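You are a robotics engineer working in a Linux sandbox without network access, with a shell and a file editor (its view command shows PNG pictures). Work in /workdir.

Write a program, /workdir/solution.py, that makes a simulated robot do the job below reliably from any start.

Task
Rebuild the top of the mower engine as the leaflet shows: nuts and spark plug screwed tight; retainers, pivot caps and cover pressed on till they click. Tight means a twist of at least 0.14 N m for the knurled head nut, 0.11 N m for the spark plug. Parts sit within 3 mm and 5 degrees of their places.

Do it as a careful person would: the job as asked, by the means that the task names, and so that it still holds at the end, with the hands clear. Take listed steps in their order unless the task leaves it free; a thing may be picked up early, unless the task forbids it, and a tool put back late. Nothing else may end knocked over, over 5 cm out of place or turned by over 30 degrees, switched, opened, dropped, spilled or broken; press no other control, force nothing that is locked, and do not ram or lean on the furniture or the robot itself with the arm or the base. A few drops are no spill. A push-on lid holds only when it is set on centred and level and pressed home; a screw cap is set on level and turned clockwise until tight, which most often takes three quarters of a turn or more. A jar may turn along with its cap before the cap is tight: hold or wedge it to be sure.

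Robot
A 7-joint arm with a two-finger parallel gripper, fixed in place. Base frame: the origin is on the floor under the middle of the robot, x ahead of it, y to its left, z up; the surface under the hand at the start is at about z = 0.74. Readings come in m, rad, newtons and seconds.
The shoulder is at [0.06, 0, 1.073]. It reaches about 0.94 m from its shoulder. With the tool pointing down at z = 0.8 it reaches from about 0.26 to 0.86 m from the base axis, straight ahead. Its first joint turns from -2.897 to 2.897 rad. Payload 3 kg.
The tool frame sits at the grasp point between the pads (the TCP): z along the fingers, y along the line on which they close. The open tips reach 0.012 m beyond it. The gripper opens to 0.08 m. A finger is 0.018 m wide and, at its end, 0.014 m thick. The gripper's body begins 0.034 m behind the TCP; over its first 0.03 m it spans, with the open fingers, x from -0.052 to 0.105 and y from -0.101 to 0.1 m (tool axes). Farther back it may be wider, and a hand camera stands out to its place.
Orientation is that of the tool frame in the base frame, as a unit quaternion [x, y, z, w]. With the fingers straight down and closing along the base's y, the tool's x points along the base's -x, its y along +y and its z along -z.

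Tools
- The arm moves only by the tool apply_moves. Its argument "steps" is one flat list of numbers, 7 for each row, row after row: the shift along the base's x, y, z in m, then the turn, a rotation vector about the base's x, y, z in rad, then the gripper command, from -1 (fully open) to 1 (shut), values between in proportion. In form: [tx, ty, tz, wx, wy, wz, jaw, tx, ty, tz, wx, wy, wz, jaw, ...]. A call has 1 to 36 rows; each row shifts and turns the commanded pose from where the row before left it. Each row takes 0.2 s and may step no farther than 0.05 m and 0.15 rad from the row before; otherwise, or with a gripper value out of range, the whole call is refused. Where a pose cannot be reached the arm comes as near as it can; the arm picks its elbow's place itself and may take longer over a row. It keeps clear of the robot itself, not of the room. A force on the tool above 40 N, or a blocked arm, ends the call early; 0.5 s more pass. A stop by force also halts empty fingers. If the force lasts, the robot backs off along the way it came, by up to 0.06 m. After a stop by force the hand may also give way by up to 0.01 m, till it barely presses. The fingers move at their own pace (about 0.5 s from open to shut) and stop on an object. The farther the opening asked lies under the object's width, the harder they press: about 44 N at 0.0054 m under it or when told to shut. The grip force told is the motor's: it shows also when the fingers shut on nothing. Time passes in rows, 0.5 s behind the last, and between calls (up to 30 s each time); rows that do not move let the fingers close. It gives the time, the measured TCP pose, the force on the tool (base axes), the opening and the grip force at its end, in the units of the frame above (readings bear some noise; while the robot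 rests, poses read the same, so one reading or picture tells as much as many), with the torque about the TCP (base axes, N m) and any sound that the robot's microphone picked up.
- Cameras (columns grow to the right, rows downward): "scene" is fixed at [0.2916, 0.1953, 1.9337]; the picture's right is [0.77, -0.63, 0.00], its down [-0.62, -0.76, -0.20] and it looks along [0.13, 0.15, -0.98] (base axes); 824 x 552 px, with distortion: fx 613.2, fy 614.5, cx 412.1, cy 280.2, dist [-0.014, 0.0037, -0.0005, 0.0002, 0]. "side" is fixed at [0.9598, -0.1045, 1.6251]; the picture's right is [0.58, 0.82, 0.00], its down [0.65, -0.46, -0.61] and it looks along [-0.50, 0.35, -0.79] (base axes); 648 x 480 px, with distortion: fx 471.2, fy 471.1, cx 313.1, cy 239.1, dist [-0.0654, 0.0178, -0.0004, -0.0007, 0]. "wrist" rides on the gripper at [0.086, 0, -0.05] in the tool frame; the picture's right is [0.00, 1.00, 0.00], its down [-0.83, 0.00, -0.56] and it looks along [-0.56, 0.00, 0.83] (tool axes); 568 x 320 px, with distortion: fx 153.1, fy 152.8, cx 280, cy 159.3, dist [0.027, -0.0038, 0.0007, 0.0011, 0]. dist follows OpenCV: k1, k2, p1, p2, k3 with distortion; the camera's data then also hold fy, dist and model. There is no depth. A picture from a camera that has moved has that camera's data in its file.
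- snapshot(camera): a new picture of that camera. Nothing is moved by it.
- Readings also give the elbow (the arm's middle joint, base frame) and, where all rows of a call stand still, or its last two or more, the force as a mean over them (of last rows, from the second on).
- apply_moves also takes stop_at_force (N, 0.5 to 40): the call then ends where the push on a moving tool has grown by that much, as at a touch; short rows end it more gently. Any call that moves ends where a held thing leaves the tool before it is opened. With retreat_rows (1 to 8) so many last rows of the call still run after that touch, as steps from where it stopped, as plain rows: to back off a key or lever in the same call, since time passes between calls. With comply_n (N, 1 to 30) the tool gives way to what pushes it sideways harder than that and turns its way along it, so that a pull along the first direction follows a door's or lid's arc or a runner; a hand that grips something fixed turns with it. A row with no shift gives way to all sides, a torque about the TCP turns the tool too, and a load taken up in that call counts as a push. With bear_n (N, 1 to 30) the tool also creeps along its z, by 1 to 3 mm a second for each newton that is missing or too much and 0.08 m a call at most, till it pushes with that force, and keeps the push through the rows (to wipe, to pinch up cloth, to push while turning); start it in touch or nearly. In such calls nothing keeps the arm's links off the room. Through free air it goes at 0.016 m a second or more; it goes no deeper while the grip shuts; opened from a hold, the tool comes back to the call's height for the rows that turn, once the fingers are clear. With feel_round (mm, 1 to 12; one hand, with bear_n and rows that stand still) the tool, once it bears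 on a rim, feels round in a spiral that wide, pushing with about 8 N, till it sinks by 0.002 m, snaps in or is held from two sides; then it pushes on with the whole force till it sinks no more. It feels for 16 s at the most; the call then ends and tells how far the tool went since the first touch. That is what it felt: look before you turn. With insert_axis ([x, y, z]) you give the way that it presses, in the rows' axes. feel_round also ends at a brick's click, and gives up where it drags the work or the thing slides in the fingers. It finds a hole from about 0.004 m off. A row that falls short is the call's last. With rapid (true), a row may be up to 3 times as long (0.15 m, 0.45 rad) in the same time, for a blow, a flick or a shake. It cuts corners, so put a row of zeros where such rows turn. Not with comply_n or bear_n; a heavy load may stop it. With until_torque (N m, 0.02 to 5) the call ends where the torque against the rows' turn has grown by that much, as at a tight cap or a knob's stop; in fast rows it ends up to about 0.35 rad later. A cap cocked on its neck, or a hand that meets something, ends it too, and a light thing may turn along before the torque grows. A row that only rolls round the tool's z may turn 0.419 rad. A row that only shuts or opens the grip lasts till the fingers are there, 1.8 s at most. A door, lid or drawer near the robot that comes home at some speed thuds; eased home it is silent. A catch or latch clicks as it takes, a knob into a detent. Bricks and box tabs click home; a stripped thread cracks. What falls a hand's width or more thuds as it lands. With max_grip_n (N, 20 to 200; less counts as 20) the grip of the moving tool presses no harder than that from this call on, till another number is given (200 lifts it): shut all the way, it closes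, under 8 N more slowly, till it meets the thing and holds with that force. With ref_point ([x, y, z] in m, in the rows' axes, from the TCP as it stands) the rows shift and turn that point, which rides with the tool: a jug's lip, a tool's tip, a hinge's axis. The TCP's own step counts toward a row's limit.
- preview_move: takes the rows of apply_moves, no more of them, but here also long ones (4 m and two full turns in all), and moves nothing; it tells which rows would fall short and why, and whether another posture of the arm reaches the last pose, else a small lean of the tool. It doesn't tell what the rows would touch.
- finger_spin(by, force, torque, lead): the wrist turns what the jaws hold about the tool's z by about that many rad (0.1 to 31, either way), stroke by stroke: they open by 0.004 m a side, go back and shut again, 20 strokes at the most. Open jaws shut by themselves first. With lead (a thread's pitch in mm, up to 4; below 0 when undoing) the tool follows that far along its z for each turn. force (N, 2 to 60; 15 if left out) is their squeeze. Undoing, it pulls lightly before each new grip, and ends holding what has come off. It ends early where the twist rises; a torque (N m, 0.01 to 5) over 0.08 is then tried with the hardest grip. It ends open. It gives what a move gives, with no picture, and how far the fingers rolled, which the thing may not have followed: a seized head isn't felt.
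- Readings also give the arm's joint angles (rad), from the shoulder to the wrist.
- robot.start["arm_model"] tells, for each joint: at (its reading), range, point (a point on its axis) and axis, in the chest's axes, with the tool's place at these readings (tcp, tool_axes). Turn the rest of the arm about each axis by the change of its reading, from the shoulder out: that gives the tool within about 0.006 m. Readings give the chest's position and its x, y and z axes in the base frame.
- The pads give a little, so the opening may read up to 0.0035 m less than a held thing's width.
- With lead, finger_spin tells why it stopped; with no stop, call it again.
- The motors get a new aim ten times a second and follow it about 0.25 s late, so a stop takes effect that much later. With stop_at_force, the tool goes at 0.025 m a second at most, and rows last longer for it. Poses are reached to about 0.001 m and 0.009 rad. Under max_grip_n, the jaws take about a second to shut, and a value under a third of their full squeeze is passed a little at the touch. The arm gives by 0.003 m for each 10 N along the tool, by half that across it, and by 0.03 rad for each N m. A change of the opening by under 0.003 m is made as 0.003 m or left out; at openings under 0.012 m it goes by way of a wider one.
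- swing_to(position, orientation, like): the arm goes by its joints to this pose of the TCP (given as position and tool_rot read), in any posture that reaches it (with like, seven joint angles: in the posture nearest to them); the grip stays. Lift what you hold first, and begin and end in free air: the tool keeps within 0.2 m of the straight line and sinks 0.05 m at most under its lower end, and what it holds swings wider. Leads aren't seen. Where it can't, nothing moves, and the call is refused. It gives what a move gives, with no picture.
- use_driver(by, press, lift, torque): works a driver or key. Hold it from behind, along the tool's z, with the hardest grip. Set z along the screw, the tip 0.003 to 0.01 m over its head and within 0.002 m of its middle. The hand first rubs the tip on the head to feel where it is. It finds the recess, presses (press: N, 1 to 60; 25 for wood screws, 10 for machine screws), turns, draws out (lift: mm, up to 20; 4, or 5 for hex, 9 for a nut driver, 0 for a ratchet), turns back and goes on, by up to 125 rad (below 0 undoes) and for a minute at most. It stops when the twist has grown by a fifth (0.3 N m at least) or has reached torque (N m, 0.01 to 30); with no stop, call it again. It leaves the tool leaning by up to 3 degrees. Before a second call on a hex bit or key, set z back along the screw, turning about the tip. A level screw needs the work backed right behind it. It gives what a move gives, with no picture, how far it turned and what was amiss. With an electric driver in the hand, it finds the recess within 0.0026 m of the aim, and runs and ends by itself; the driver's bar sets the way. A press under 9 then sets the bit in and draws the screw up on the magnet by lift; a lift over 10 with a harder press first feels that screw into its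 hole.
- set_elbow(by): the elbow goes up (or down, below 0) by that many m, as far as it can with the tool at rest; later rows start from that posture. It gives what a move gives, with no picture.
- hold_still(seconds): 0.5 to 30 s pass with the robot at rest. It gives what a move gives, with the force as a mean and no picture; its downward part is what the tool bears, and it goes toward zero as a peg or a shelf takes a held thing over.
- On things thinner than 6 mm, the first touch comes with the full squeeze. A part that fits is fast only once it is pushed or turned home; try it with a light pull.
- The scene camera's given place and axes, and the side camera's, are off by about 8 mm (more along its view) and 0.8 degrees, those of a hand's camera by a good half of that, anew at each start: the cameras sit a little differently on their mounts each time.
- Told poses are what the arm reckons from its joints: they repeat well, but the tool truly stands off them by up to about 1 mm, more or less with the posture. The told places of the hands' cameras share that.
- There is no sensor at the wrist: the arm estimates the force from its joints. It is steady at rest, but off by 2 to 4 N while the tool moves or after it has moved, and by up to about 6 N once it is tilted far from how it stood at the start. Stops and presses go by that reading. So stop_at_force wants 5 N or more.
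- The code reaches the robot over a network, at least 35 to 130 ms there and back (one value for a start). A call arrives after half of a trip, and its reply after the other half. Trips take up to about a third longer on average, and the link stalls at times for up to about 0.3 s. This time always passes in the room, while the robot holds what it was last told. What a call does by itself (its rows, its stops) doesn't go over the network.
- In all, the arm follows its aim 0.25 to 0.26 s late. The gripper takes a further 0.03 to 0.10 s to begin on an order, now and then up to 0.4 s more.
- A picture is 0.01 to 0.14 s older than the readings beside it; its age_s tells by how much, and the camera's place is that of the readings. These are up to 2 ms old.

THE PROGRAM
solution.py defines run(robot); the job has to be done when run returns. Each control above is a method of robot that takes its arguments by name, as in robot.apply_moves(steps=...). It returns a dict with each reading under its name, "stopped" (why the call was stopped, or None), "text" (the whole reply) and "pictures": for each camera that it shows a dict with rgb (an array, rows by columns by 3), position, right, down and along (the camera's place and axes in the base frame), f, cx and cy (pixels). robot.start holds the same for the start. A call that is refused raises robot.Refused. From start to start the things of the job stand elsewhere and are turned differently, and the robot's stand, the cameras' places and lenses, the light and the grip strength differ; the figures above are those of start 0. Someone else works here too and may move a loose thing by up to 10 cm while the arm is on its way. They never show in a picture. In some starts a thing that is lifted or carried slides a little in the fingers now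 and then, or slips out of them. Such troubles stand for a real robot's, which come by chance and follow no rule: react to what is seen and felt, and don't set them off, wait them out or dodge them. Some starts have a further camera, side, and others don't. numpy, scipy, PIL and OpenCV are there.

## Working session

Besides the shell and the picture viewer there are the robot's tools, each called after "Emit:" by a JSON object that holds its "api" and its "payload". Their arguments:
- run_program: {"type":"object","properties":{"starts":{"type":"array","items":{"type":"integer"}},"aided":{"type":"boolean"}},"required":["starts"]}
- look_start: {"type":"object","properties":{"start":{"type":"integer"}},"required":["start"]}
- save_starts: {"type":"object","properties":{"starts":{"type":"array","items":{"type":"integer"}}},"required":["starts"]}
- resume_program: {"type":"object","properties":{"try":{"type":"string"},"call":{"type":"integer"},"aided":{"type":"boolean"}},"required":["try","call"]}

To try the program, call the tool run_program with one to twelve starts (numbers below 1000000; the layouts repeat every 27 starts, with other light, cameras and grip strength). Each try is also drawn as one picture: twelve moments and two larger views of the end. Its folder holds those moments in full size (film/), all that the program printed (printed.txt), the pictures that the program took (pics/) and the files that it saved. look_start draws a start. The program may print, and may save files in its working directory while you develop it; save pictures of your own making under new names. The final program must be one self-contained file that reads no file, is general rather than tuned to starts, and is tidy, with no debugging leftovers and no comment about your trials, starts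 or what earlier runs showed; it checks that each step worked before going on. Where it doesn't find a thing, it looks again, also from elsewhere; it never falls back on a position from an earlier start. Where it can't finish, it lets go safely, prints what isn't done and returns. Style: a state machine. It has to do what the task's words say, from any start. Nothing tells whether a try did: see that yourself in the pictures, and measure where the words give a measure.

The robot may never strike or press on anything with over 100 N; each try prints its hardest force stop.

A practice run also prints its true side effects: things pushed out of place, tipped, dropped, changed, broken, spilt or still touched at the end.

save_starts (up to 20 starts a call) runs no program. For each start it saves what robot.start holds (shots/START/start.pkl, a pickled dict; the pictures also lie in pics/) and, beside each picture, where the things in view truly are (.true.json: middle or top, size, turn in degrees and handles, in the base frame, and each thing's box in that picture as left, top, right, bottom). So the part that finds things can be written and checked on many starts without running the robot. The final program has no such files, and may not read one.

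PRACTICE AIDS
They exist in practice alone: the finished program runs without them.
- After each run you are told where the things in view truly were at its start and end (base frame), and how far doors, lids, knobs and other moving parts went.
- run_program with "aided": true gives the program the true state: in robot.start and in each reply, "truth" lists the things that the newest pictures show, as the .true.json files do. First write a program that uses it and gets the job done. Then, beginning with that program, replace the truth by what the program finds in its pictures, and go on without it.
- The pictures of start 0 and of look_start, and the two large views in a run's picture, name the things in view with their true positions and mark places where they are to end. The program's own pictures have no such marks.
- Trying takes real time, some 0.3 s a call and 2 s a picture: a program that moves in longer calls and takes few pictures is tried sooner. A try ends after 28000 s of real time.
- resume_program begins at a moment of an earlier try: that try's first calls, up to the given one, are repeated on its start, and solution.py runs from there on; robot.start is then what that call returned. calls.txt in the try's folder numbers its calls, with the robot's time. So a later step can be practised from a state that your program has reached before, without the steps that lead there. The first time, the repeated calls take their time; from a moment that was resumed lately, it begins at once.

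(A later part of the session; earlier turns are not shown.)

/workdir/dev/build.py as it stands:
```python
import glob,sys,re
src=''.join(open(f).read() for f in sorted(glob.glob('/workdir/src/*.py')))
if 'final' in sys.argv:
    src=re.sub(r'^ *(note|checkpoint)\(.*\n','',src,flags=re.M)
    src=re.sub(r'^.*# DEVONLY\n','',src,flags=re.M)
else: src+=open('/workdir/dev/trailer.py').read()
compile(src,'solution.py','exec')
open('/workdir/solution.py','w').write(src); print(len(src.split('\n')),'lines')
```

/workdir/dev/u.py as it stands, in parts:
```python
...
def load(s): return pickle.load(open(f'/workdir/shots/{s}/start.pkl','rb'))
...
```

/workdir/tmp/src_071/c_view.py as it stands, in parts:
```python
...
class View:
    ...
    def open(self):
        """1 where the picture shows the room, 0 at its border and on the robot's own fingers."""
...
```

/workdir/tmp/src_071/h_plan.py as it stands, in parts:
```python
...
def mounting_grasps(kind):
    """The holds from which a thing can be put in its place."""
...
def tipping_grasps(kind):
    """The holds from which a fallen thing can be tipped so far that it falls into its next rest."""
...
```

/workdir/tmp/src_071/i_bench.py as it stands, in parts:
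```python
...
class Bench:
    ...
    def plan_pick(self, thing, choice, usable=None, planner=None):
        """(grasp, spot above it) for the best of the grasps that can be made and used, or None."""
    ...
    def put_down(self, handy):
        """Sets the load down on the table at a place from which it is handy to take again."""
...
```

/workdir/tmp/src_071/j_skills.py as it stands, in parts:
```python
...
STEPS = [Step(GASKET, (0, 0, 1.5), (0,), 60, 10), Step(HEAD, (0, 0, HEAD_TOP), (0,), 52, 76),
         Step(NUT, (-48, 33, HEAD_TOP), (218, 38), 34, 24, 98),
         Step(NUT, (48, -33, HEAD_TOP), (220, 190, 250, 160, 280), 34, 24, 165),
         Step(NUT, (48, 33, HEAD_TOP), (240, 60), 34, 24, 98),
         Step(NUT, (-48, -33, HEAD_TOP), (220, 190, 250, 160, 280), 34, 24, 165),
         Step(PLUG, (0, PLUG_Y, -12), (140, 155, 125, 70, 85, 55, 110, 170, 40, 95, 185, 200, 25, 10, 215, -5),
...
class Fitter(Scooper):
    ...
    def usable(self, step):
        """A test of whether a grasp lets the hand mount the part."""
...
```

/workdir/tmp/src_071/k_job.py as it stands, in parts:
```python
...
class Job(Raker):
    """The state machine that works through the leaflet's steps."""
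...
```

Emit:
{"api": "run_program", "payload": {"starts": [200,201,202,203,204,205,206,207,208,209,210,211]}}

```text
start 200: the program ran to its end; ended at 2442 s after 1353 calls; force stops 0; side effects: none; picture: runs/071_start200/film.png
truly, at the start (base frame, m): copper head gasket middle [0.46, 0.616, 0.755], turned -38.0 degrees; cylinder head middle [0.339, 0.491, 0.78], turned -113.0 degrees; push rod middle [0.786, 0.415, 0.808], turned -76.0 degrees; valve spring middle [0.491, 0.318, 0.75], turned -65.0 degrees; rocker arm middle [0.404, 0.718, 0.745], turned 111.0 degrees; push rod middle [0.798, 0.364, 0.808], turned -76.0 degrees; valve spring middle [0.536, 0.237, 0.75], turned 125.0 degrees; rocker arm middle [0.646, 0.537, 0.745], turned 51.0 degrees; knurled head nut middle [0.519, 0.287, 0.749], turned -55.0 degrees; knurled head nut middle [0.644, 0.085, 0.749], turned 49.0 degrees; knurled head nut middle [0.859, 0.284, 0.749], turned 60.0 degrees; knurled head nut middle [0.736, 0.055, 0.749], turned -155.0 degrees; spark plug middle [0.84, 0.102, 0.75], turned 36.0 degrees; spring retainer middle [0.83, 0.243, 0.744], turned 78.0 degrees; spring retainer middle [0.902, 0.141, 0.744], turned 120.0 degrees; red pivot cap middle [0.603, 0.189, 0.748], turned 175.0 degrees
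truly, at the end (base frame, m): copper head gasket middle [0.563, 0.422, 0.901], turned -45.0 degrees; cylinder head middle [0.563, 0.422, 0.942], turned -45.0 degrees; push rod middle [0.583, 0.464, 0.903], turned -118.0 degrees; valve spring middle [0.545, 0.426, 0.945], turned 23.0 degrees; rocker arm middle [0.587, 0.422, 0.971], turned -45.0 degrees; push rod middle [0.605, 0.442, 0.903], turned -43.0 degrees; valve spring middle [0.568, 0.404, 0.945], turned 79.0 degrees; rocker arm middle [0.564, 0.445, 0.971], turned -45.0 degrees; knurled head nut middle [0.614, 0.405, 0.944], turned 107.0 degrees; knurled head nut middle [0.546, 0.472, 0.944], turned -134.0 degrees; knurled head nut middle [0.499, 0.426, 0.944], turned -138.0 degrees; knurled head nut middle [0.567, 0.358, 0.944], turned -10.0 degrees; spark plug middle [0.532, 0.391, 0.958], turned -175.0 degrees; spring retainer middle [0.545, 0.426, 0.96], turned 69.0 degrees; spring retainer middle [0.568, 0.403, 0.96], turned 24.0 degrees; red pivot cap middle [0.587, 0.422, 0.978], turned -51.0 degrees
The engine's top is rebuilt.

start 201: the program ran to its end; ended at 254 s after 114 calls; force stops 0; side effects: none; picture: runs/071_start201/film.png
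truly, at the start (base frame, m): copper head gasket middle [0.795, 0.163, 0.755], turned -106.0 degrees; cylinder head middle [0.563, 0.13, 0.78], turned -174.0 degrees; push rod middle [0.796, -0.328, 0.808], turned -72.0 degrees; valve spring middle [0.717, -0.484, 0.75], turned -2.0 degrees; rocker arm middle [0.577, 0.45, 0.745], turned -63.0 degrees; push rod middle [0.81, -0.379, 0.808], turned -73.0 degrees; valve spring middle [0.609, -0.215, 0.75], turned -101.0 degrees; rocker arm middle [0.839, 0.291, 0.745], turned 18.0 degrees; knurled head nut middle [0.535, -0.015, 0.749], turned 24.0 degrees; knurled head nut middle [0.697, -0.225, 0.749], turned 153.0 degrees; knurled head nut middle [0.583, -0.354, 0.749], turned -89.0 degrees; knurled head nut middle [0.626, -0.396, 0.749], turned -29.0 degrees; spark plug middle [0.854, -0.355, 0.75], turned -171.0 degrees; spring retainer middle [0.528, -0.092, 0.744], turned -74.0 degrees; spring retainer middle [0.616, -0.513, 0.744], turned -23.0 degrees; red pivot cap middle [0.76, -0.214, 0.748], turned -126.0 degrees
truly, at the end (base frame, m): copper head gasket middle [0.795, 0.163, 0.755], turned -106.0 degrees; cylinder head middle [0.669, -0.312, 0.78], turned -117.0 degrees; push rod middle [0.796, -0.328, 0.808], turned -72.0 degrees; valve spring middle [0.717, -0.484, 0.75], turned -2.0 degrees; rocker arm middle [0.577, 0.45, 0.745], turned -63.0 degrees; push rod middle [0.81, -0.379, 0.808], turned -73.0 degrees; valve spring middle [0.609, -0.215, 0.75], turned -101.0 degrees; rocker arm middle [0.839, 0.291, 0.745], turned 18.0 degrees; knurled head nut middle [0.535, -0.015, 0.749], turned 24.0 degrees; knurled head nut middle [0.697, -0.225, 0.749], turned 153.0 degrees; knurled head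 nut middle [0.583, -0.354, 0.749], turned -89.0 degrees; knurled head nut middle [0.626, -0.396, 0.749], turned -29.0 degrees; spark plug middle [0.854, -0.355, 0.75], turned -171.0 degrees; spring retainer middle [0.528, -0.092, 0.744], turned -74.0 degrees; spring retainer middle [0.616, -0.513, 0.744], turned -23.0 degrees; red pivot cap middle [0.76, -0.214, 0.748], turned -126.0 degrees
Trouble: there is no room to put the cover down.
Trouble: there is no room to put the cover down.
Trouble: there is no room to put the cover down.
Trouble: there is no room to put the cover down.
Trouble: there is no room to put the cover down.
Trouble: there is no room to put the cover down.
Trouble: there is no room to put the cover down.
Trouble: there is no room to put the cover down.
Trouble: there is no room to put the cover down.
Trouble: there is no room to put the cover down.
Trouble: there is no room to put the cover down.
Trouble: there is no room to put the cover down.
Trouble: there is no room to put the cover down.
Trouble: there is no room to put the cover down.
Trouble: there is no room to put the cover down.
Trouble: there is no room to put the cover down.
Trouble: there is no room to put the cover down.
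Not done: gasket, head, nut, nut, nut, nut, spark plug, spring, spring, retainer, retainer, push rod, push rod, rocker, rocker, pivot cap, pivot cap, cover.

start 202: the program ran to its end; ended at 2350 s after 1321 calls; force stops 0; side effects: none; picture: runs/071_start202/film.png
truly, at the start (base frame, m): copper head gasket middle [0.263, 0.72, 0.755], turned -49.0 degrees; cylinder head middle [0.153, 0.607, 0.78], turned -26.0 degrees; push rod middle [0.636, 0.371, 0.808], turned -47.0 degrees; valve spring middle [0.47, 0.314, 0.75], turned -127.0 degrees; rocker arm middle [0.076, 0.741, 0.745], turned -16.0 degrees; push rod middle [0.67, 0.332, 0.808], turned -47.0 degrees; valve spring middle [0.821, 0.383, 0.75], turned 122.0 degrees; rocker arm middle [0.174, 0.816, 0.745], turned -79.0 degrees; knurled head nut middle [0.53, 0.282, 0.749], turned 120.0 degrees; knurled head nut middle [0.689, 0.49, 0.749], turned 116.0 degrees; knurled head nut middle [0.563, 0.197, 0.749], turned 101.0 degrees; knurled head nut middle [0.605, 0.217, 0.749], turned 160.0 degrees; spark plug middle [0.485, 0.203, 0.75], turned -35.0 degrees; spring retainer middle [0.672, 0.11, 0.744], turned 113.0 degrees; spring retainer middle [0.608, 0.567, 0.744], turned -69.0 degrees; red pivot cap middle [0.355, 0.317, 0.748], turned 80.0 degrees
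truly, at the end (base frame, m): copper head gasket middle [0.386, 0.528, 0.901], turned -45.0 degrees; cylinder head middle [0.387, 0.529, 0.942], turned -45.0 degrees; push rod middle [0.429, 0.548, 0.903], turned -46.0 degrees; valve spring middle [0.392, 0.511, 0.945], turned -126.0 degrees; rocker arm middle [0.411, 0.529, 0.971], turned 135.0 degrees; push rod middle [0.407, 0.572, 0.903], turned -41.0 degrees; valve spring middle [0.37, 0.533, 0.945], turned 104.0 degrees; rocker arm middle [0.388, 0.552, 0.971], turned 135.0 degrees; knurled head nut middle [0.39, 0.464, 0.944], turned -87.0 degrees; knurled head nut middle [0.437, 0.511, 0.944], turned -70.0 degrees; knurled head nut middle [0.369, 0.578, 0.944], turned -87.0 degrees; knurled head nut middle [0.322, 0.532, 0.944], turned 136.0 degrees; spark plug middle [0.356, 0.497, 0.958], turned -159.0 degrees; spring retainer middle [0.391, 0.51, 0.96], turned -157.0 degrees; spring retainer middle [0.369, 0.533, 0.96], turned 23.0 degrees; red pivot cap middle [0.41, 0.529, 0.978], turned -157.0 degrees
Trouble: the load slipped out of the fingers.
Trouble: a swing was stopped.
The engine's top is rebuilt.

start 203: the program ran to its end; ended at 2100 s after 1157 calls; force stops 0; side effects: none; picture: runs/071_start203/film.png
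truly, at the start (base frame, m): copper head gasket middle [0.362, 0.642, 0.755], turned -51.0 degrees; cylinder head middle [0.196, 0.55, 0.78], turned -101.0 degrees; push rod middle [0.698, 0.239, 0.808], turned -52.0 degrees; valve spring middle [0.582, 0.303, 0.75], turned 174.0 degrees; rocker arm middle [0.147, 0.755, 0.745], turned -154.0 degrees; push rod middle [0.729, 0.197, 0.808], turned -52.0 degrees; valve spring middle [0.829, 0.155, 0.75], turned -177.0 degrees; rocker arm middle [0.237, 0.753, 0.745], turned -96.0 degrees; knurled head nut middle [0.547, 0.199, 0.749], turned 156.0 degrees; knurled head nut middle [0.586, 0.093, 0.749], turned 91.0 degrees; knurled head nut middle [0.577, 0.154, 0.749], turned -144.0 degrees; knurled head nut middle [0.591, 0.232, 0.749], turned -25.0 degrees; spark plug middle [0.511, 0.127, 0.75], turned -65.0 degrees; spring retainer middle [0.838, 0.257, 0.744], turned 70.0 degrees; spring retainer middle [0.829, 0.343, 0.744], turned 171.0 degrees; red pivot cap middle [0.361, 0.365, 0.748], turned -65.0 degrees
truly, at the end (base frame, m): copper head gasket middle [0.457, 0.458, 0.901], turned -45.0 degrees; cylinder head middle [0.458, 0.459, 0.942], turned -45.0 degrees; push rod middle [0.5, 0.478, 0.903], turned -45.0 degrees; valve spring middle [0.439, 0.463, 0.945], turned 174.0 degrees; rocker arm middle [0.459, 0.482, 0.971], turned 134.0 degrees; push rod middle [0.477, 0.5, 0.903], turned -46.0 degrees; valve spring middle [0.463, 0.441, 0.945], turned -104.0 degrees; rocker arm middle [0.482, 0.459, 0.971], turned 134.0 degrees; knurled head nut middle [0.393, 0.461, 0.944], turned -50.0 degrees; knurled head nut middle [0.44, 0.508, 0.944], turned -116.0 degrees; knurled head nut middle [0.508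, 0.44, 0.944], turned 26.0 degrees; knurled head nut middle [0.461, 0.393, 0.944], turned 133.0 degrees; spark plug middle [0.426, 0.428, 0.958], turned -156.0 degrees; spring retainer middle [0.462, 0.44, 0.96], turned 66.0 degrees; spring retainer middle [0.439, 0.463, 0.96], turned 158.0 degrees; red pivot cap middle [0.481, 0.459, 0.978], turned 25.0 degrees
The engine's top is rebuilt.

start 204: the program ran to its end; ended at 2045 s after 1163 calls; force stops 0; side effects: none; picture: runs/071_start204/film.png
truly, at the start (base frame, m): copper head gasket middle [0.279, 0.599, 0.755], turned -43.0 degrees; cylinder head middle [0.173, 0.428, 0.78], turned -89.0 degrees; push rod middle [0.607, 0.232, 0.808], turned -30.0 degrees; valve spring middle [0.56, 0.353, 0.75], turned 21.0 degrees; rocker arm middle [0.399, 0.602, 0.745], turned 41.0 degrees; push rod middle [0.652, 0.204, 0.808], turned -30.0 degrees; valve spring middle [0.507, 0.141, 0.75], turned 31.0 degrees; rocker arm middle [0.136, 0.652, 0.745], turned 50.0 degrees; knurled head nut middle [0.568, 0.055, 0.749], turned -51.0 degrees; knurled head nut middle [0.364, 0.215, 0.749], turned -112.0 degrees; knurled head nut middle [0.438, 0.117, 0.749], turned 57.0 degrees; knurled head nut middle [0.392, 0.166, 0.749], turned -140.0 degrees; spark plug middle [0.676, 0.282, 0.75], turned 41.0 degrees; spring retainer middle [0.485, 0.037, 0.744], turned 6.0 degrees; spring retainer middle [0.805, 0.333, 0.744], turned -30.0 degrees; red pivot cap middle [0.261, 0.3, 0.748], turned 128.0 degrees
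truly, at the end (base frame, m): copper head gasket middle [0.386, 0.387, 0.901], turned -45.0 degrees; cylinder head middle [0.387, 0.388, 0.942], turned -45.0 degrees; push rod middle [0.429, 0.406, 0.903], turned -45.0 degrees; valve spring middle [0.37, 0.392, 0.945], turned 111.0 degrees; push rod middle [0.407, 0.43, 0.903], turned -45.0 degrees; valve spring middle [0.392, 0.369, 0.945], turned 20.0 degrees; rocker arm middle [0.411, 0.388, 0.971], turned -45.0 degrees; knurled head nut middle [0.369, 0.437, 0.944], turned 99.0 degrees; knurled head nut middle [0.39, 0.323, 0.944], turned 13.0 degrees; knurled head nut middle [0.322, 0.39, 0.944], turned -169.0 degrees; knurled head nut middle [0.437, 0.369, 0.944], turned 19.0 degrees; spark plug middle [0.356, 0.356, 0.958], turned -175.0 degrees; spring retainer middle [0.392, 0.369, 0.96], turned 8.0 degrees; spring retainer middle [0.369, 0.392, 0.96], turned 68.0 degrees; red pivot cap middle [0.388, 0.411, 0.978], turned -157.0 degrees; red pivot cap middle [0.411, 0.388, 0.978], turned -53.0 degrees
The engine's top is rebuilt.

start 205: the program ran to its end; ended at 2565 s after 1362 calls; force stops 0; side effects: none; picture: runs/071_start205/film.png
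truly, at the start (base frame, m): copper head gasket middle [0.297, 0.677, 0.755], turned -33.0 degrees; cylinder head middle [0.146, 0.537, 0.78], turned -60.0 degrees; push rod middle [0.64, 0.289, 0.808], turned -54.0 degrees; valve spring middle [0.214, 0.42, 0.75], turned 37.0 degrees; rocker arm middle [0.242, 0.816, 0.745], turned 105.0 degrees; push rod middle [0.669, 0.246, 0.808], turned -54.0 degrees; valve spring middle [0.723, 0.212, 0.75], turned -121.0 degrees; rocker arm middle [0.159, 0.75, 0.745], turned 76.0 degrees; knurled head nut middle [0.524, 0.184, 0.749], turned -122.0 degrees; knurled head nut middle [0.571, 0.428, 0.749], turned -121.0 degrees; knurled head nut middle [0.552, 0.256, 0.749], turned -95.0 degrees; knurled head nut middle [0.351, 0.278, 0.749], turned 136.0 degrees; spark plug middle [0.574, 0.361, 0.75], turned -47.0 degrees; spring retainer middle [0.611, 0.013, 0.744], turned 5.0 degrees; spring retainer middle [0.57, 0.156, 0.744], turned 39.0 degrees; red pivot cap middle [0.477, 0.568, 0.748], turned 104.0 degrees
truly, at the end (base frame, m): copper head gasket middle [0.386, 0.458, 0.901], turned -45.0 degrees; cylinder head middle [0.388, 0.457, 0.942], turned -45.0 degrees; push rod middle [0.429, 0.476, 0.903], turned -44.0 degrees; valve spring middle [0.393, 0.44, 0.945], turned 37.0 degrees; rocker arm middle [0.388, 0.48, 0.971], turned -45.0 degrees; push rod middle [0.407, 0.5, 0.903], turned -45.0 degrees; valve spring middle [0.37, 0.461, 0.945], turned -21.0 degrees; rocker arm middle [0.412, 0.458, 0.971], turned 135.0 degrees; knurled head nut middle [0.437, 0.44, 0.944], turned 106.0 degrees; knurled head nut middle [0.369, 0.508, 0.944], turned -161.0 degrees; knurled head nut middle [0.39, 0.393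, 0.944], turned 58.0 degrees; knurled head nut middle [0.322, 0.461, 0.944], turned -47.0 degrees; spark plug middle [0.357, 0.426, 0.958], turned -160.0 degrees; spring retainer middle [0.392, 0.439, 0.96], turned 9.0 degrees; spring retainer middle [0.369, 0.462, 0.96], turned 128.0 degrees; red pivot cap middle [0.411, 0.458, 0.978], turned -96.0 degrees
Trouble: the fingers did not close on the spark plug as they should.
Trouble: the fingers met something on their way to the spring.
Trouble: the fingers met something on their way to the spring.
Trouble: the fingers met something on their way to the spring.
The engine's top is rebuilt.

start 206: the program ran to its end; ended at 2113 s after 1193 calls; force stops 0; side effects: none; picture: runs/071_start206/film.png
truly, at the start (base frame, m): copper head gasket middle [0.313, 0.665, 0.755], turned -30.0 degrees; cylinder head middle [0.226, 0.525, 0.78], turned -36.0 degrees; push rod middle [0.655, 0.265, 0.808], turned -43.0 degrees; valve spring middle [0.562, 0.142, 0.75], turned 34.0 degrees; rocker arm middle [0.134, 0.622, 0.745], turned 156.0 degrees; push rod middle [0.693, 0.229, 0.808], turned -43.0 degrees; valve spring middle [0.264, 0.409, 0.75], turned 72.0 degrees; rocker arm middle [0.232, 0.829, 0.745], turned 115.0 degrees; knurled head nut middle [0.675, 0.108, 0.749], turned -2.0 degrees; knurled head nut middle [0.754, 0.344, 0.749], turned 135.0 degrees; knurled head nut middle [0.622, 0.049, 0.749], turned 151.0 degrees; knurled head nut middle [0.641, 0.157, 0.749], turned 167.0 degrees; spark plug middle [0.612, 0.22, 0.75], turned 10.0 degrees; spring retainer middle [0.681, -0.011, 0.744], turned 46.0 degrees; spring retainer middle [0.64, 0.413, 0.744], turned 108.0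 degrees; red pivot cap middle [0.55, 0.349, 0.748], turned -172.0 degrees
truly, at the end (base frame, m): copper head gasket middle [0.457, 0.458, 0.901], turned -45.0 degrees; cylinder head middle [0.458, 0.458, 0.942], turned -45.0 degrees; push rod middle [0.5, 0.476, 0.903], turned -46.0 degrees; valve spring middle [0.44, 0.462, 0.945], turned 124.0 degrees; rocker arm middle [0.482, 0.458, 0.971], turned -45.0 degrees; push rod middle [0.477, 0.5, 0.903], turned -45.0 degrees; valve spring middle [0.463, 0.44, 0.945], turned 103.0 degrees; rocker arm middle [0.459, 0.481, 0.971], turned -45.0 degrees; knurled head nut middle [0.508, 0.44, 0.944], turned 155.0 degrees; knurled head nut middle [0.44, 0.508, 0.944], turned -172.0 degrees; knurled head nut middle [0.393, 0.461, 0.944], turned -45.0 degrees; knurled head nut middle [0.461, 0.393, 0.944], turned -131.0 degrees; spark plug middle [0.427, 0.427, 0.958], turned -175.0 degrees; spring retainer middle [0.463, 0.439, 0.96], turned 46.0 degrees; spring retainer middle [0.44, 0.462, 0.96], turned -159.0 degrees; red pivot cap middle [0.482, 0.459, 0.978], turned 156.0 degrees
The engine's top is rebuilt.

start 207: the program ran to its end; ended at 2425 s after 1310 calls; force stops 0; side effects: none; picture: runs/071_start207/film.png
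truly, at the start (base frame, m): copper head gasket middle [0.758, 0.105, 0.755], turned -107.0 degrees; cylinder head middle [0.528, 0.128, 0.78], turned 175.0 degrees; push rod middle [0.678, -0.379, 0.808], turned -94.0 degrees; valve spring middle [0.511, -0.278, 0.75], turned -148.0 degrees; rocker arm middle [0.536, 0.299, 0.745], turned 19.0 degrees; push rod middle [0.673, -0.431, 0.808], turned -94.0 degrees; valve spring middle [0.749, -0.436, 0.75], turned 61.0 degrees; rocker arm middle [0.757, 0.235, 0.745], turned -28.0 degrees; knurled head nut middle [0.715, -0.267, 0.749], turned 169.0 degrees; knurled head nut middle [0.462, -0.106, 0.749], turned 162.0 degrees; knurled head nut middle [0.642, -0.51, 0.749], turned 169.0 degrees; knurled head nut middle [0.888, -0.24, 0.749], turned -175.0 degrees; spark plug middle [0.781, -0.227, 0.75], turned -84.0 degrees; spring retainer middle [0.548, -0.519, 0.744], turned 118.0 degrees; spring retainer middle [0.672, -0.25, 0.744], turned 77.0 degrees; red pivot cap middle [0.761, -0.534, 0.748], turned -120.0 degrees
truly, at the end (base frame, m): copper head gasket middle [0.647, -0.099, 0.901], turned -90.0 degrees; cylinder head middle [0.646, -0.101, 0.942], turned -90.0 degrees; push rod middle [0.691, -0.117, 0.903], turned -90.0 degrees; valve spring middle [0.636, -0.118, 0.945], turned 159.0 degrees; rocker arm middle [0.663, -0.117, 0.971], turned -90.0 degrees; push rod middle [0.69, -0.085, 0.903], turned -90.0 degrees; valve spring middle [0.637, -0.084, 0.945], turned 68.0 degrees; rocker arm middle [0.664, -0.085, 0.971], turned 90.0 degrees; knurled head nut middle [0.604, -0.052, 0.944], turned -82.0 degrees; knurled head nut middle [0.604, -0.148, 0.944], turned -44.0 degrees; knurled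 head nut middle [0.67, -0.052, 0.944], turned -138.0 degrees; knurled head nut middle [0.67, -0.148, 0.944], turned -152.0 degrees; spark plug middle [0.602, -0.101, 0.958], turned 140.0 degrees; spring retainer middle [0.636, -0.117, 0.96], turned 69.0 degrees; spring retainer middle [0.636, -0.085, 0.96], turned 113.0 degrees; red pivot cap middle [0.663, -0.085, 0.978], turned -135.0 degrees
The engine's top is rebuilt.

start 208: the program ran to its end; ended at 1838 s after 1053 calls; force stops 0; side effects: none; picture: runs/071_start208/film.png
truly, at the start (base frame, m): copper head gasket middle [0.595, -0.213, 0.755], turned -147.0 degrees; cylinder head middle [0.474, -0.12, 0.78], turned -131.0 degrees; push rod middle [0.309, -0.704, 0.808], turned -136.0 degrees; valve spring middle [0.191, -0.418, 0.75], turned 165.0 degrees; rocker arm middle [0.537, -0.296, 0.745], turned -126.0 degrees; push rod middle [0.27, -0.74, 0.808], turned -136.0 degrees; valve spring middle [0.195, -0.344, 0.75], turned -168.0 degrees; rocker arm middle [0.492, -0.56, 0.745], turned -178.0 degrees; knurled head nut middle [0.276, -0.24, 0.749], turned -124.0 degrees; knurled head nut middle [0.524, -0.472, 0.749], turned -41.0 degrees; knurled head nut middle [0.119, -0.564, 0.749], turned 39.0 degrees; knurled head nut middle [0.137, -0.431, 0.749], turned 41.0 degrees; spark plug middle [0.1, -0.408, 0.75], turned 135.0 degrees; spring retainer middle [0.059, -0.481, 0.744], turned 36.0 degrees; spring retainer middle [0.031, -0.529, 0.744], turned -33.0 degrees; red pivot cap middle [0.156, -0.575, 0.748], turned 135.0 degrees
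truly, at the end (base frame, m): copper head gasket middle [0.387, -0.386, 0.901], turned -135.0 degrees; cylinder head middle [0.387, -0.388, 0.942], turned -135.0 degrees; push rod middle [0.406, -0.43, 0.903], turned -135.0 degrees; valve spring middle [0.391, -0.369, 0.945], turned -164.0 degrees; push rod middle [0.429, -0.406, 0.903], turned -135.0 degrees; valve spring middle [0.368, -0.392, 0.945], turned 132.0 degrees; rocker arm middle [0.388, -0.412, 0.971], turned 45.0 degrees; knurled head nut middle [0.369, -0.437, 0.944], turned -29.0 degrees; knurled head nut middle [0.39, -0.322, 0.944], turned 25.0 degrees; knurled head nut middle [0.437, -0.369, 0.944], turned 105.0 degrees; knurled head nut middle [0.322, -0.39, 0.944], turned 151.0 degrees; spark plug middle [0.356, -0.357, 0.958], turned 95.0 degrees; spring retainer middle [0.391, -0.369, 0.96], turned 97.0 degrees; spring retainer middle [0.369, -0.392, 0.96], turned -122.0 degrees; red pivot cap middle [0.41, -0.388, 0.978], turned 179.0 degrees; red pivot cap middle [0.388, -0.411, 0.978], turned -100.0 degrees
The engine's top is rebuilt.

start 209: the program ran to its end; ended at 2151 s after 1211 calls; force stops 1, the hardest at 40 N; side effects: none; picture: runs/071_start209/film.png
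truly, at the start (base frame, m): copper head gasket middle [0.442, 0.572, 0.755], turned -40.0 degrees; cylinder head middle [0.098, 0.498, 0.78], turned -85.0 degrees; push rod middle [0.697, 0.157, 0.808], turned -45.0 degrees; valve spring middle [0.408, 0.469, 0.75], turned 51.0 degrees; rocker arm middle [0.167, 0.6, 0.745], turned 41.0 degrees; push rod middle [0.734, 0.119, 0.808], turned -45.0 degrees; valve spring middle [0.597, 0.228, 0.75], turned -21.0 degrees; rocker arm middle [0.354, 0.673, 0.745], turned 167.0 degrees; knurled head nut middle [0.689, 0.269, 0.749], turned -95.0 degrees; knurled head nut middle [0.854, 0.125, 0.749], turned 176.0 degrees; knurled head nut middle [0.57, 0.032, 0.749], turned -157.0 degrees; knurled head nut middle [0.575, 0.156, 0.749], turned 96.0 degrees; spark plug middle [0.749, 0.175, 0.75], turned -135.0 degrees; spring retainer middle [0.568, -0.041, 0.744], turned -89.0 degrees; spring retainer middle [0.798, 0.064, 0.744], turned -121.0 degrees; red pivot cap middle [0.283, 0.329, 0.748], turned 159.0 degrees
truly, at the end (base frame, m): copper head gasket middle [0.457, 0.316, 0.901], turned -45.0 degrees; cylinder head middle [0.458, 0.317, 0.942], turned -45.0 degrees; push rod middle [0.5, 0.336, 0.903], turned -45.0 degrees; rocker arm middle [0.459, 0.341, 0.971], turned -45.0 degrees; push rod middle [0.477, 0.359, 0.903], turned -45.0 degrees; valve spring middle [0.439, 0.32, 0.945], turned 75.0 degrees; rocker arm middle [0.482, 0.317, 0.971], turned -45.0 degrees; knurled head nut middle [0.461, 0.252, 0.944], turned 2.0 degrees; knurled head nut middle [0.393, 0.32, 0.944], turned -136.0 degrees; knurled head nut middle [0.508, 0.298, 0.944], turned 20.0 degrees; knurled head nut middle [0.44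, 0.366, 0.944], turned 76.0 degrees; spark plug middle [0.427, 0.285, 0.958], turned -166.0 degrees; spring retainer middle [0.44, 0.321, 0.96], turned 93.0 degrees; spring retainer middle [0.462, 0.298, 0.96], turned -113.0 degrees; red pivot cap middle [0.482, 0.317, 0.978], turned -113.0 degrees; red pivot cap middle [0.459, 0.34, 0.978], turned 86.0 degrees
Trouble: the load slipped out of the fingers.
Trouble: the load slipped out of the fingers.
Trouble: the load slipped out of the fingers.
The engine's top is rebuilt.

start 210: the program ran to its end; ended at 2193 s after 1233 calls; force stops 0; side effects: none; picture: runs/071_start210/film.png
truly, at the start (base frame, m): copper head gasket middle [0.395, 0.555, 0.755], turned -64.0 degrees; cylinder head middle [0.24, 0.427, 0.78], turned -53.0 degrees; push rod middle [0.733, 0.193, 0.808], turned -45.0 degrees; valve spring middle [0.744, 0.065, 0.75], turned -127.0 degrees; rocker arm middle [0.235, 0.824, 0.745], turned 3.0 degrees; push rod middle [0.769, 0.155, 0.808], turned -45.0 degrees; valve spring middle [0.713, 0.023, 0.75], turned 139.0 degrees; rocker arm middle [0.311, 0.663, 0.745], turned -30.0 degrees; knurled head nut middle [0.707, 0.428, 0.749], turned 14.0 degrees; knurled head nut middle [0.579, 0.005, 0.749], turned 105.0 degrees; knurled head nut middle [0.614, 0.193, 0.749], turned -68.0 degrees; knurled head nut middle [0.643, 0.28, 0.749], turned 164.0 degrees; spark plug middle [0.807, 0.184, 0.75], turned 22.0 degrees; spring retainer middle [0.625, 0.074, 0.744], turned 13.0 degrees; spring retainer middle [0.77, 0.324, 0.744], turned -80.0 degrees; red pivot cap middle [0.651, 0.408, 0.748], turned -93.0 degrees
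truly, at the end (base frame, m): copper head gasket middle [0.493, 0.351, 0.901], turned -45.0 degrees; cylinder head middle [0.493, 0.352, 0.942], turned -45.0 degrees; push rod middle [0.537, 0.371, 0.903], turned -58.0 degrees; valve spring middle [0.474, 0.357, 0.945], turned -82.0 degrees; rocker arm middle [0.494, 0.376, 0.971], turned -45.0 degrees; push rod middle [0.513, 0.393, 0.903], turned -30.0 degrees; valve spring middle [0.498, 0.333, 0.945], turned 139.0 degrees; rocker arm middle [0.517, 0.352, 0.971], turned -45.0 degrees; knurled head nut middle [0.475, 0.402, 0.944], turned 155.0 degrees; knurled head nut middle [0.543, 0.334, 0.944], turned -71.0 degrees; knurled head nut middle [0.496, 0.287, 0.944], turned -45.0 degrees; knurled head nut middle [0.428, 0.355, 0.944], turned -161.0 degrees; spark plug middle [0.462, 0.321, 0.958], turned -176.0 degrees; spring retainer middle [0.497, 0.334, 0.96], turned 21.0 degrees; spring retainer middle [0.475, 0.356, 0.96], turned -22.0 degrees; red pivot cap middle [0.494, 0.375, 0.978], turned 43.0 degrees
Trouble: the fingers did not close on the spark plug as they should.
Trouble: the rod holder is not where it was.
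The engine's top is rebuilt.

start 211: the program ran to its end; ended at 2354 s after 1271 calls; force stops 0; side effects: none; picture: runs/071_start211/film.png
truly, at the start (base frame, m): copper head gasket middle [0.171, 0.592, 0.755], turned -44.0 degrees; cylinder head middle [0.001, 0.665, 0.78], turned 40.0 degrees; push rod middle [0.58, 0.33, 0.808], turned -13.0 degrees; valve spring middle [0.393, 0.147, 0.75], turned 37.0 degrees; rocker arm middle [0.268, 0.657, 0.745], turned -126.0 degrees; push rod middle [0.631, 0.318, 0.808], turned -13.0 degrees; valve spring middle [0.422, 0.315, 0.75], turned -4.0 degrees; rocker arm middle [0.135, 0.774, 0.745], turned -21.0 degrees; knurled head nut middle [0.543, 0.085, 0.749], turned -165.0 degrees; knurled head nut middle [0.465, 0.288, 0.749], turned 32.0 degrees; knurled head nut middle [0.213, 0.307, 0.749], turned -20.0 degrees; knurled head nut middle [0.308, 0.245, 0.749], turned -125.0 degrees; spark plug middle [0.674, 0.37, 0.75], turned 45.0 degrees; spring retainer middle [0.517, 0.23, 0.744], turned 177.0 degrees; spring retainer middle [0.464, 0.501, 0.744], turned -167.0 degrees; red pivot cap middle [0.578, 0.117, 0.748], turned -64.0 degrees
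truly, at the end (base frame, m): copper head gasket middle [0.316, 0.457, 0.901], turned -45.0 degrees; cylinder head middle [0.316, 0.458, 0.942], turned -45.0 degrees; push rod middle [0.358, 0.477, 0.903], turned -45.0 degrees; valve spring middle [0.321, 0.441, 0.945], turned 8.0 degrees; rocker arm middle [0.34, 0.459, 0.971], turned 135.0 degrees; push rod middle [0.336, 0.499, 0.903], turned -35.0 degrees; valve spring middle [0.298, 0.464, 0.945], turned 84.0 degrees; rocker arm middle [0.317, 0.482, 0.971], turned 135.0 degrees; knurled head nut middle [0.32, 0.393, 0.944], turned -23.0 degrees; knurled head nut middle [0.298, 0.508, 0.944], turned -177.0 degrees; knurled head nut middle [0.252, 0.461, 0.944], turned 91.0 degrees; knurled head nut middle [0.366, 0.44, 0.944], turned 20.0 degrees; spark plug middle [0.285, 0.427, 0.958], turned -160.0 degrees; spring retainer middle [0.321, 0.44, 0.96], turned 149.0 degrees; red pivot cap middle [0.34, 0.459, 0.978], turned 69.0 degrees; red pivot cap middle [0.317, 0.482, 0.978], turned 109.0 degrees
Trouble: the load slipped out of the fingers.
Trouble: the load slipped out of the fingers.
Trouble: the load slipped out of the fingers.
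Trouble: the fingers did not close on the spring as they should.
The engine's top is rebuilt.
```

```bash
cd /workdir; ls runs/071_start200 runs/071_start200/film; python -c "
from PIL import Image
print(Image.open('runs/071_start200/film.png').size)
import glob
for f in sorted(glob.glob('runs/071_start200/film/*')): print(f, Image.open(f).size if f.endswith('png') else '')
"
```

```text
runs/071_start200:
calls.txt
film
film.png
pics
printed.txt
solution.py

runs/071_start200/film:
00_0s.png
01_71s.png
02_136s.png
03_250s.png
04_384s.png
05_663s.png
06_819s.png
07_1122s.png
08_1380s.png
09_1881s.png
10_2197s.png
11_2442s.png
(1280, 1000)
runs/071_start200/film/00_0s.png (640, 400)
runs/071_start200/film/01_71s.png (640, 400)
runs/071_start200/film/02_136s.png (640, 400)
runs/071_start200/film/03_250s.png (640, 400)
runs/071_start200/film/04_384s.png (640, 400)
runs/071_start200/film/05_663s.png (640, 400)
runs/071_start200/film/06_819s.png (640, 400)
runs/071_start200/film/07_1122s.png (640, 400)
runs/071_start200/film/08_1380s.png (640, 400)
runs/071_start200/film/09_1881s.png (640, 400)
runs/071_start200/film/10_2197s.png (640, 400)
runs/071_start200/film/11_2442s.png (640, 400)
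```

View /workdir/runs/071_start201/film.png

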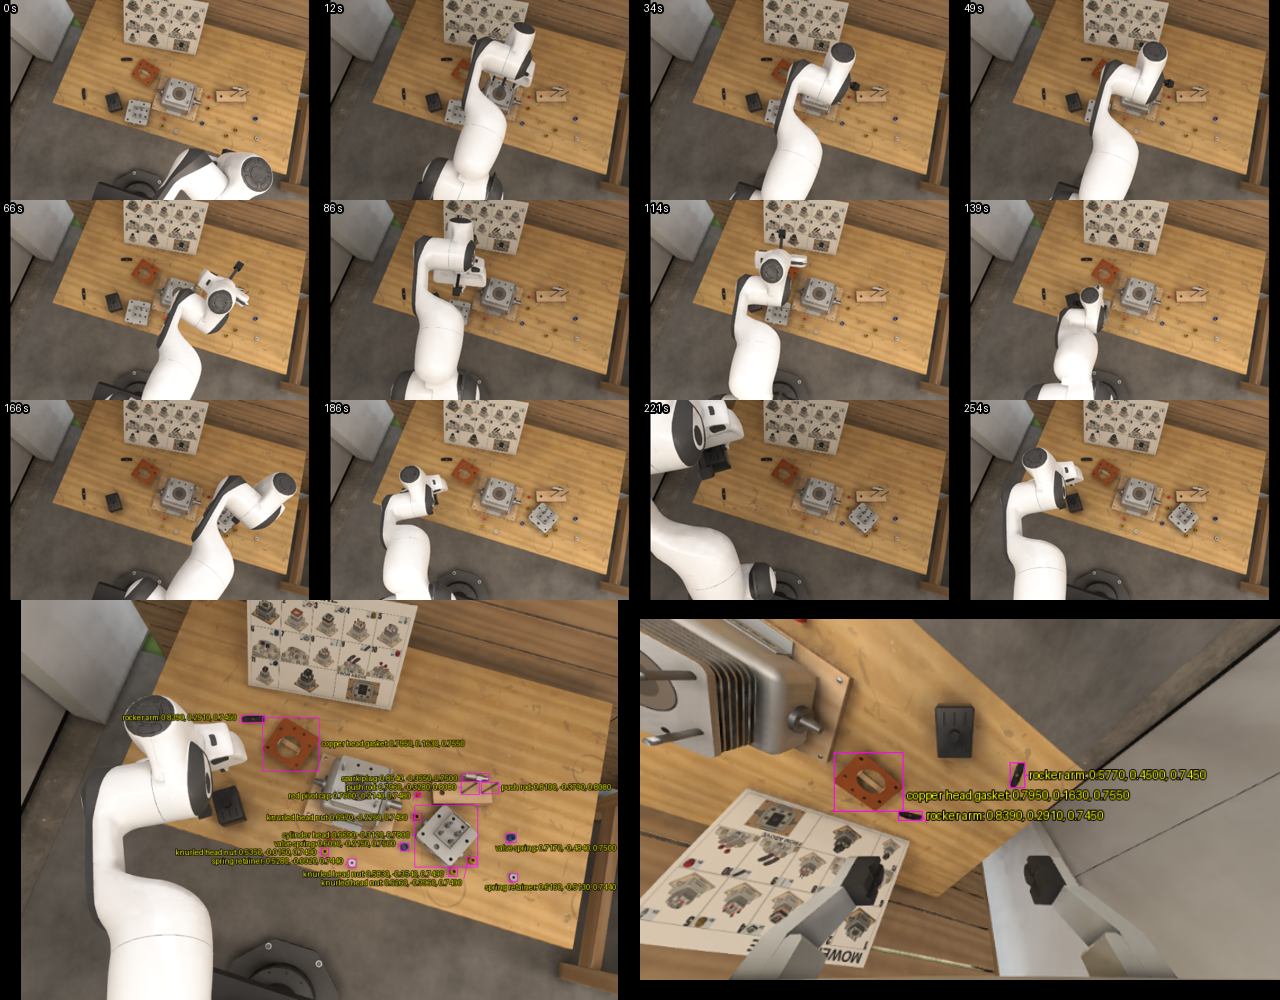

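```bash
cd /workdir; cat > tmp/ends.py <<'E'
import sys,glob
from PIL import Image, ImageDraw
ds=sorted(glob.glob('/workdir/runs/%s_*'%sys.argv[1])); W,H=480,300
out=Image.new('RGB',(W*4,H*((len(ds)*2+3)//4)))
for k,d in enumerate(ds):
    im=Image.open(d+'/film.png').crop((640,600,1280,1000)).resize((W,H)); ImageDraw.Draw(im).text((5,5),d[-8:],fill='red')
    f=sorted(glob.glob(d+'/film/*.png'))[-1]; b=Image.open(f).resize((W,H))
    out.paste(b,((2*k)%4*W,(2*k)//4*H)); out.paste(im,((2*k+1)%4*W,(2*k+1)//4*H))
out.save('/workdir/tmp/a.png')
E
python tmp/ends.py 071; ls -d runs/*_start12 runs/*_start39 runs/*_start93 runs/*_start66 2>/dev/null
```

```text
runs/038_start39
runs/058_start12
runs/059_start12
runs/060_start12
runs/061_start93
runs/065_start93
runs/067_start93
```

View /workdir/tmp/a.png

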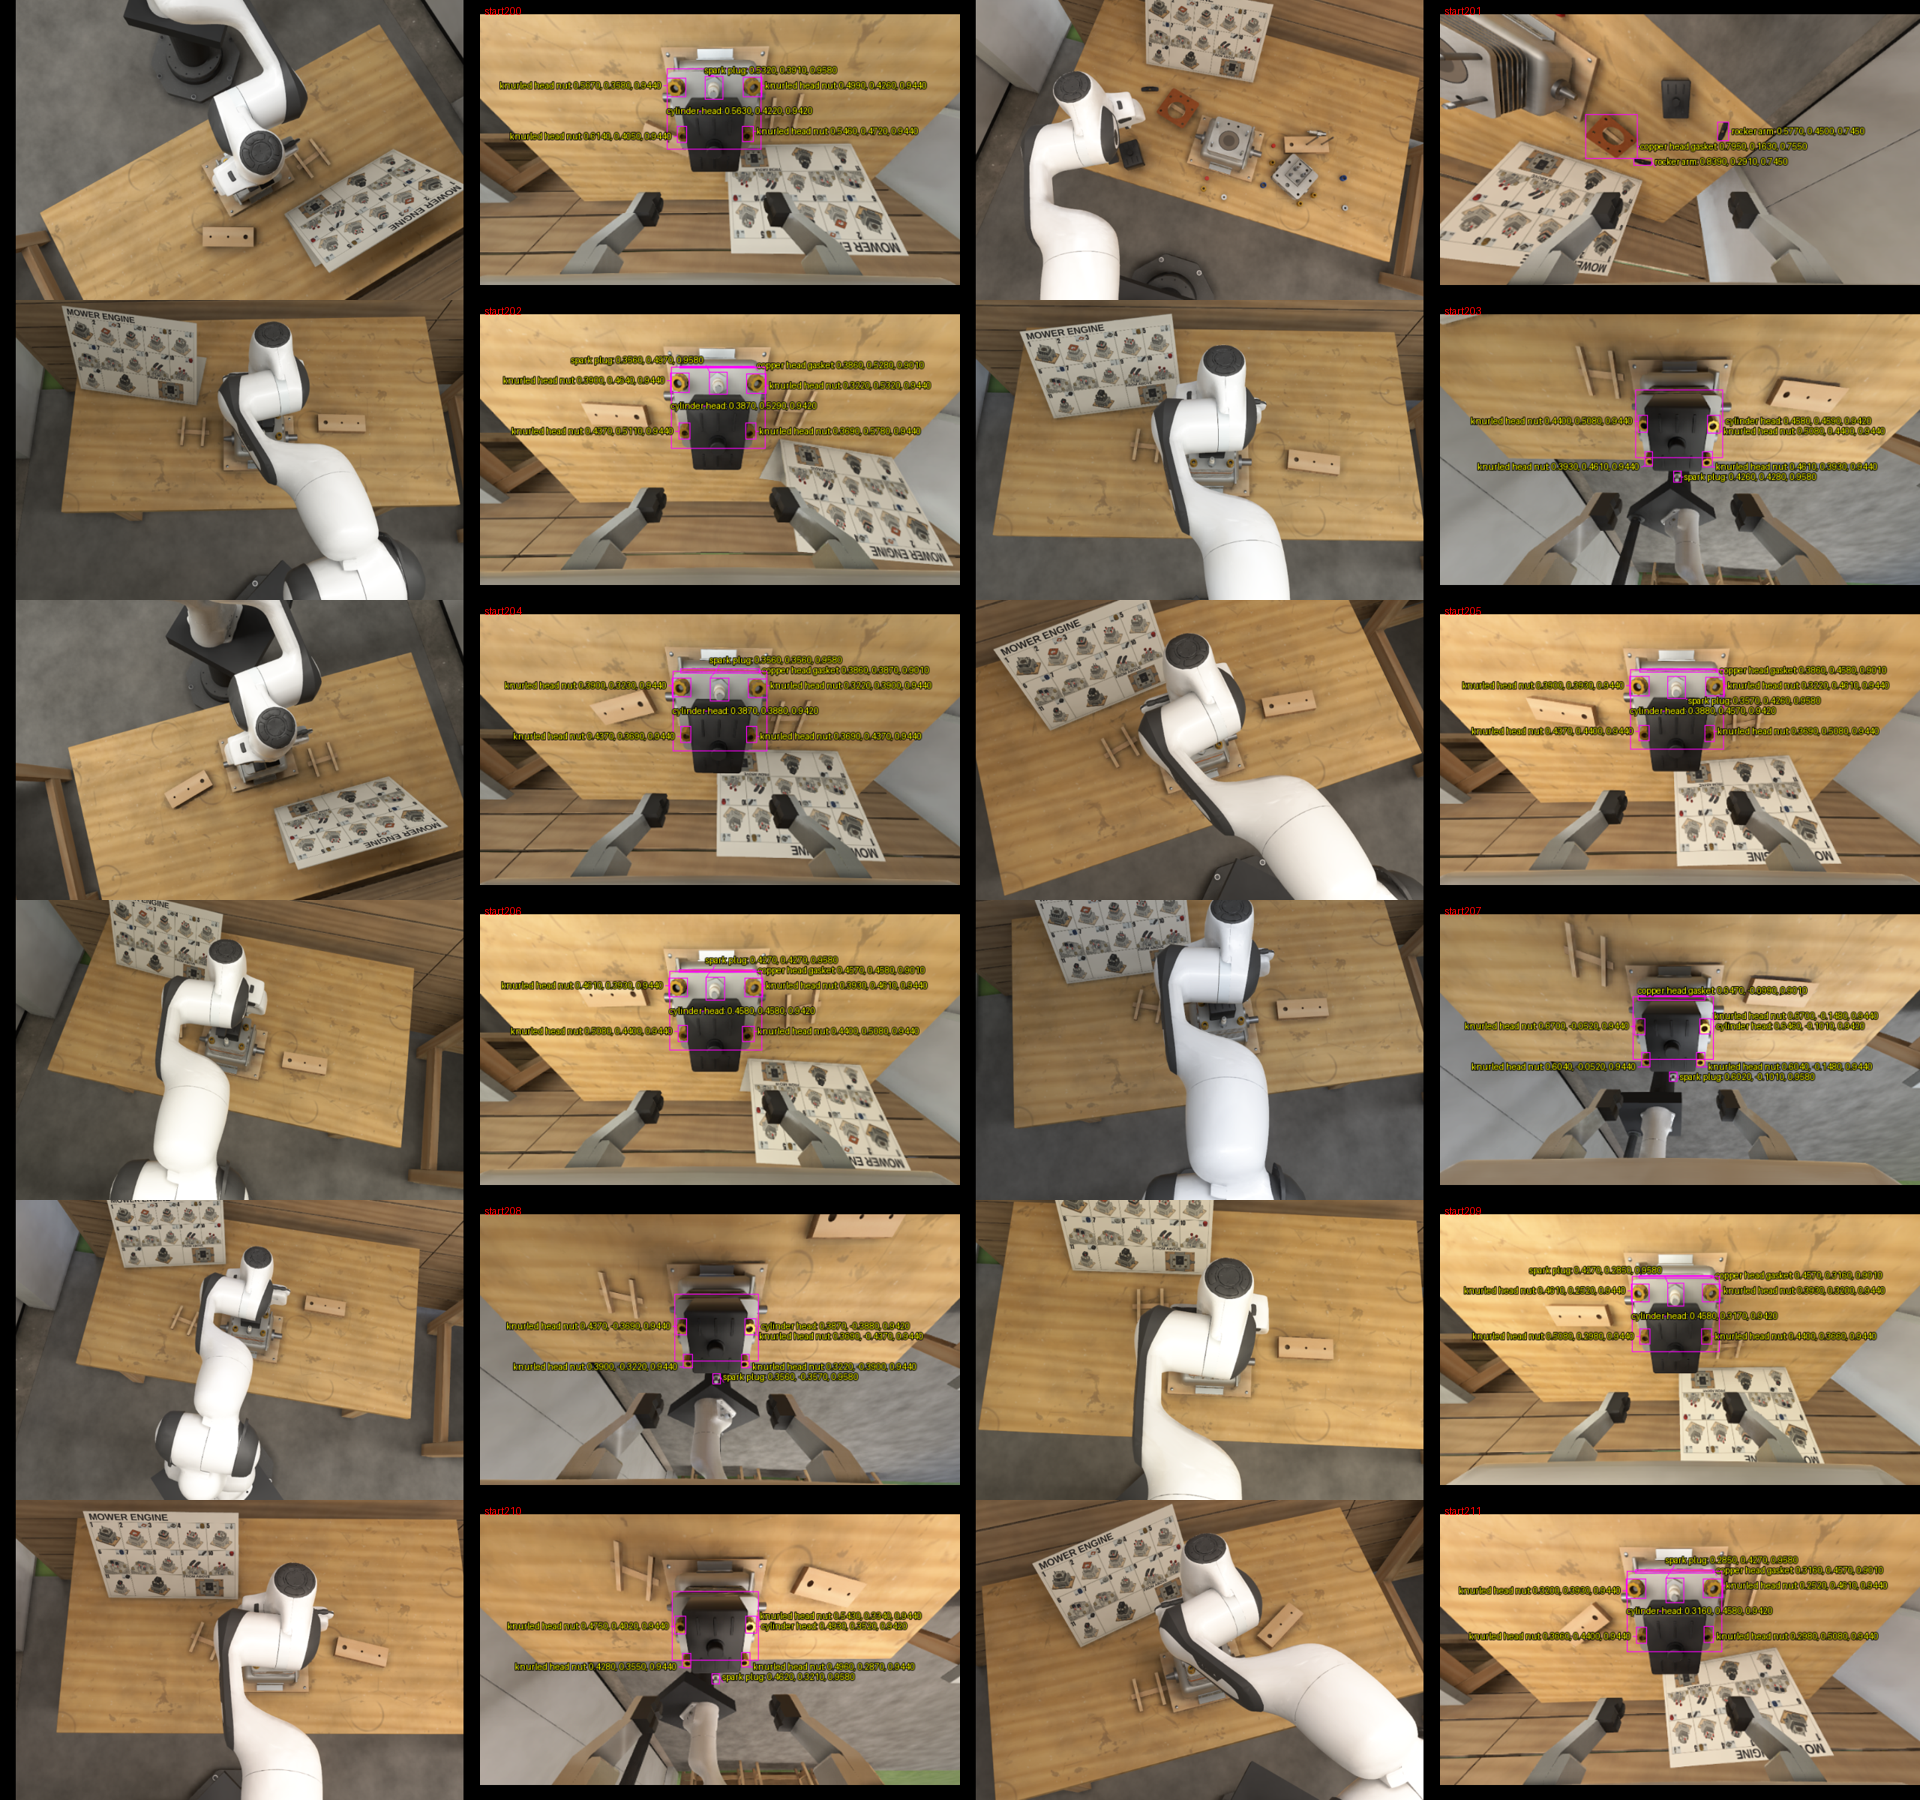

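```bash
cd /workdir; python dev/build.py; cat > tmp/hook.py <<'E'
del STEPS[2:]
job.steps=list(STEPS)
_sa=Job.set_aside
def set_aside(self):
    kind=self.load.kind
    step=next(step for step in FULL if step.kind is kind.proper)
    holds = tipping_grasps(kind) if kind.righted else list(filter(self.usable(step), mounting_grasps(kind)))
    self.put_down(lambda there: not holds or self.plan_pick(there, holds))
E
rm tmp/hook.py; grep -n "relocate\|TROUBLE" runs/067_start93/notes.txt runs/060_start12/notes.txt | head -20; cat dev/trailer.py
```

```text
3019 lines
runs/067_start93/notes.txt:11:[64 v15 t124] relocate cover at=(-318.1,-111.5,-160.0)
runs/067_start93/notes.txt:49:[162 v26 t313] relocate spark plug at=(339.0,169.2,-150.0)
runs/067_start93/notes.txt:257:[612 v82 t1292] TROUBLE the load slipped out of the fingers 
runs/067_start93/notes.txt:322:[881 v94 t1769] relocate nut at=(175.1,8.4,-160.0)
runs/067_start93/notes.txt:332:[904 v98 t1822] TROUBLE the load slipped out of the fingers 
runs/067_start93/notes.txt:341:[918 v101 t1853] relocate nut at=(304.0,-105.3,-160.0)
runs/067_start93/notes.txt:347:[930 v102 t1879] TROUBLE the load slipped out of the fingers 
runs/067_start93/notes.txt:356:[944 v105 t1912] relocate nut at=(184.7,10.1,-160.0)
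runs/067_start93/notes.txt:429:[1254 v121 t2502] relocate spark plug at=(211.0,179.8,-150.0)
runs/067_start93/notes.txt:465:[1408 v128 t2776] relocate spring at=(164.3,-79.0,-160.0)
runs/067_start93/notes.txt:488:[1449 v132 t2862] relocate spring at=(435.3,28.4,-160.0)
runs/067_start93/notes.txt:494:[1462 v133 t2886] TROUBLE the load slipped out of the fingers 
runs/067_start93/notes.txt:502:[1476 v136 t2919] relocate spring at=(146.2,-49.1,-160.0)
runs/067_start93/notes.txt:580:[1619 v157 t3215] TROUBLE the push rod does not lie as it did 
runs/067_start93/notes.txt:587:[1634 v159 t3247] TROUBLE the fingers did not close on the push rod as they should 
runs/067_start93/notes.txt:593:[1644 v160 t3262] TROUBLE the fingers did not close on the push rod as they should 
runs/067_start93/notes.txt:621:[1738 v176 t3450] TROUBLE the load slipped out of the fingers 
runs/067_start93/notes.txt:632:[1766 v183 t3510] relocate push rod at=(376.9,164.0,-134.7)
runs/067_start93/notes.txt:689:[1889 v200 t3770] relocate rocker at=(-338.9,153.7,-160.0)
runs/067_start93/notes.txt:702:[1926 v202 t3848] TROUBLE a swing was stopped 


# ---- development only
import sys as _sys
_sys.path.insert(0, '/workdir/dev')
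import devkit as _dk
_dk.G = globals()
note, checkpoint, run = _dk.note, _dk.checkpoint, _dk.run
```

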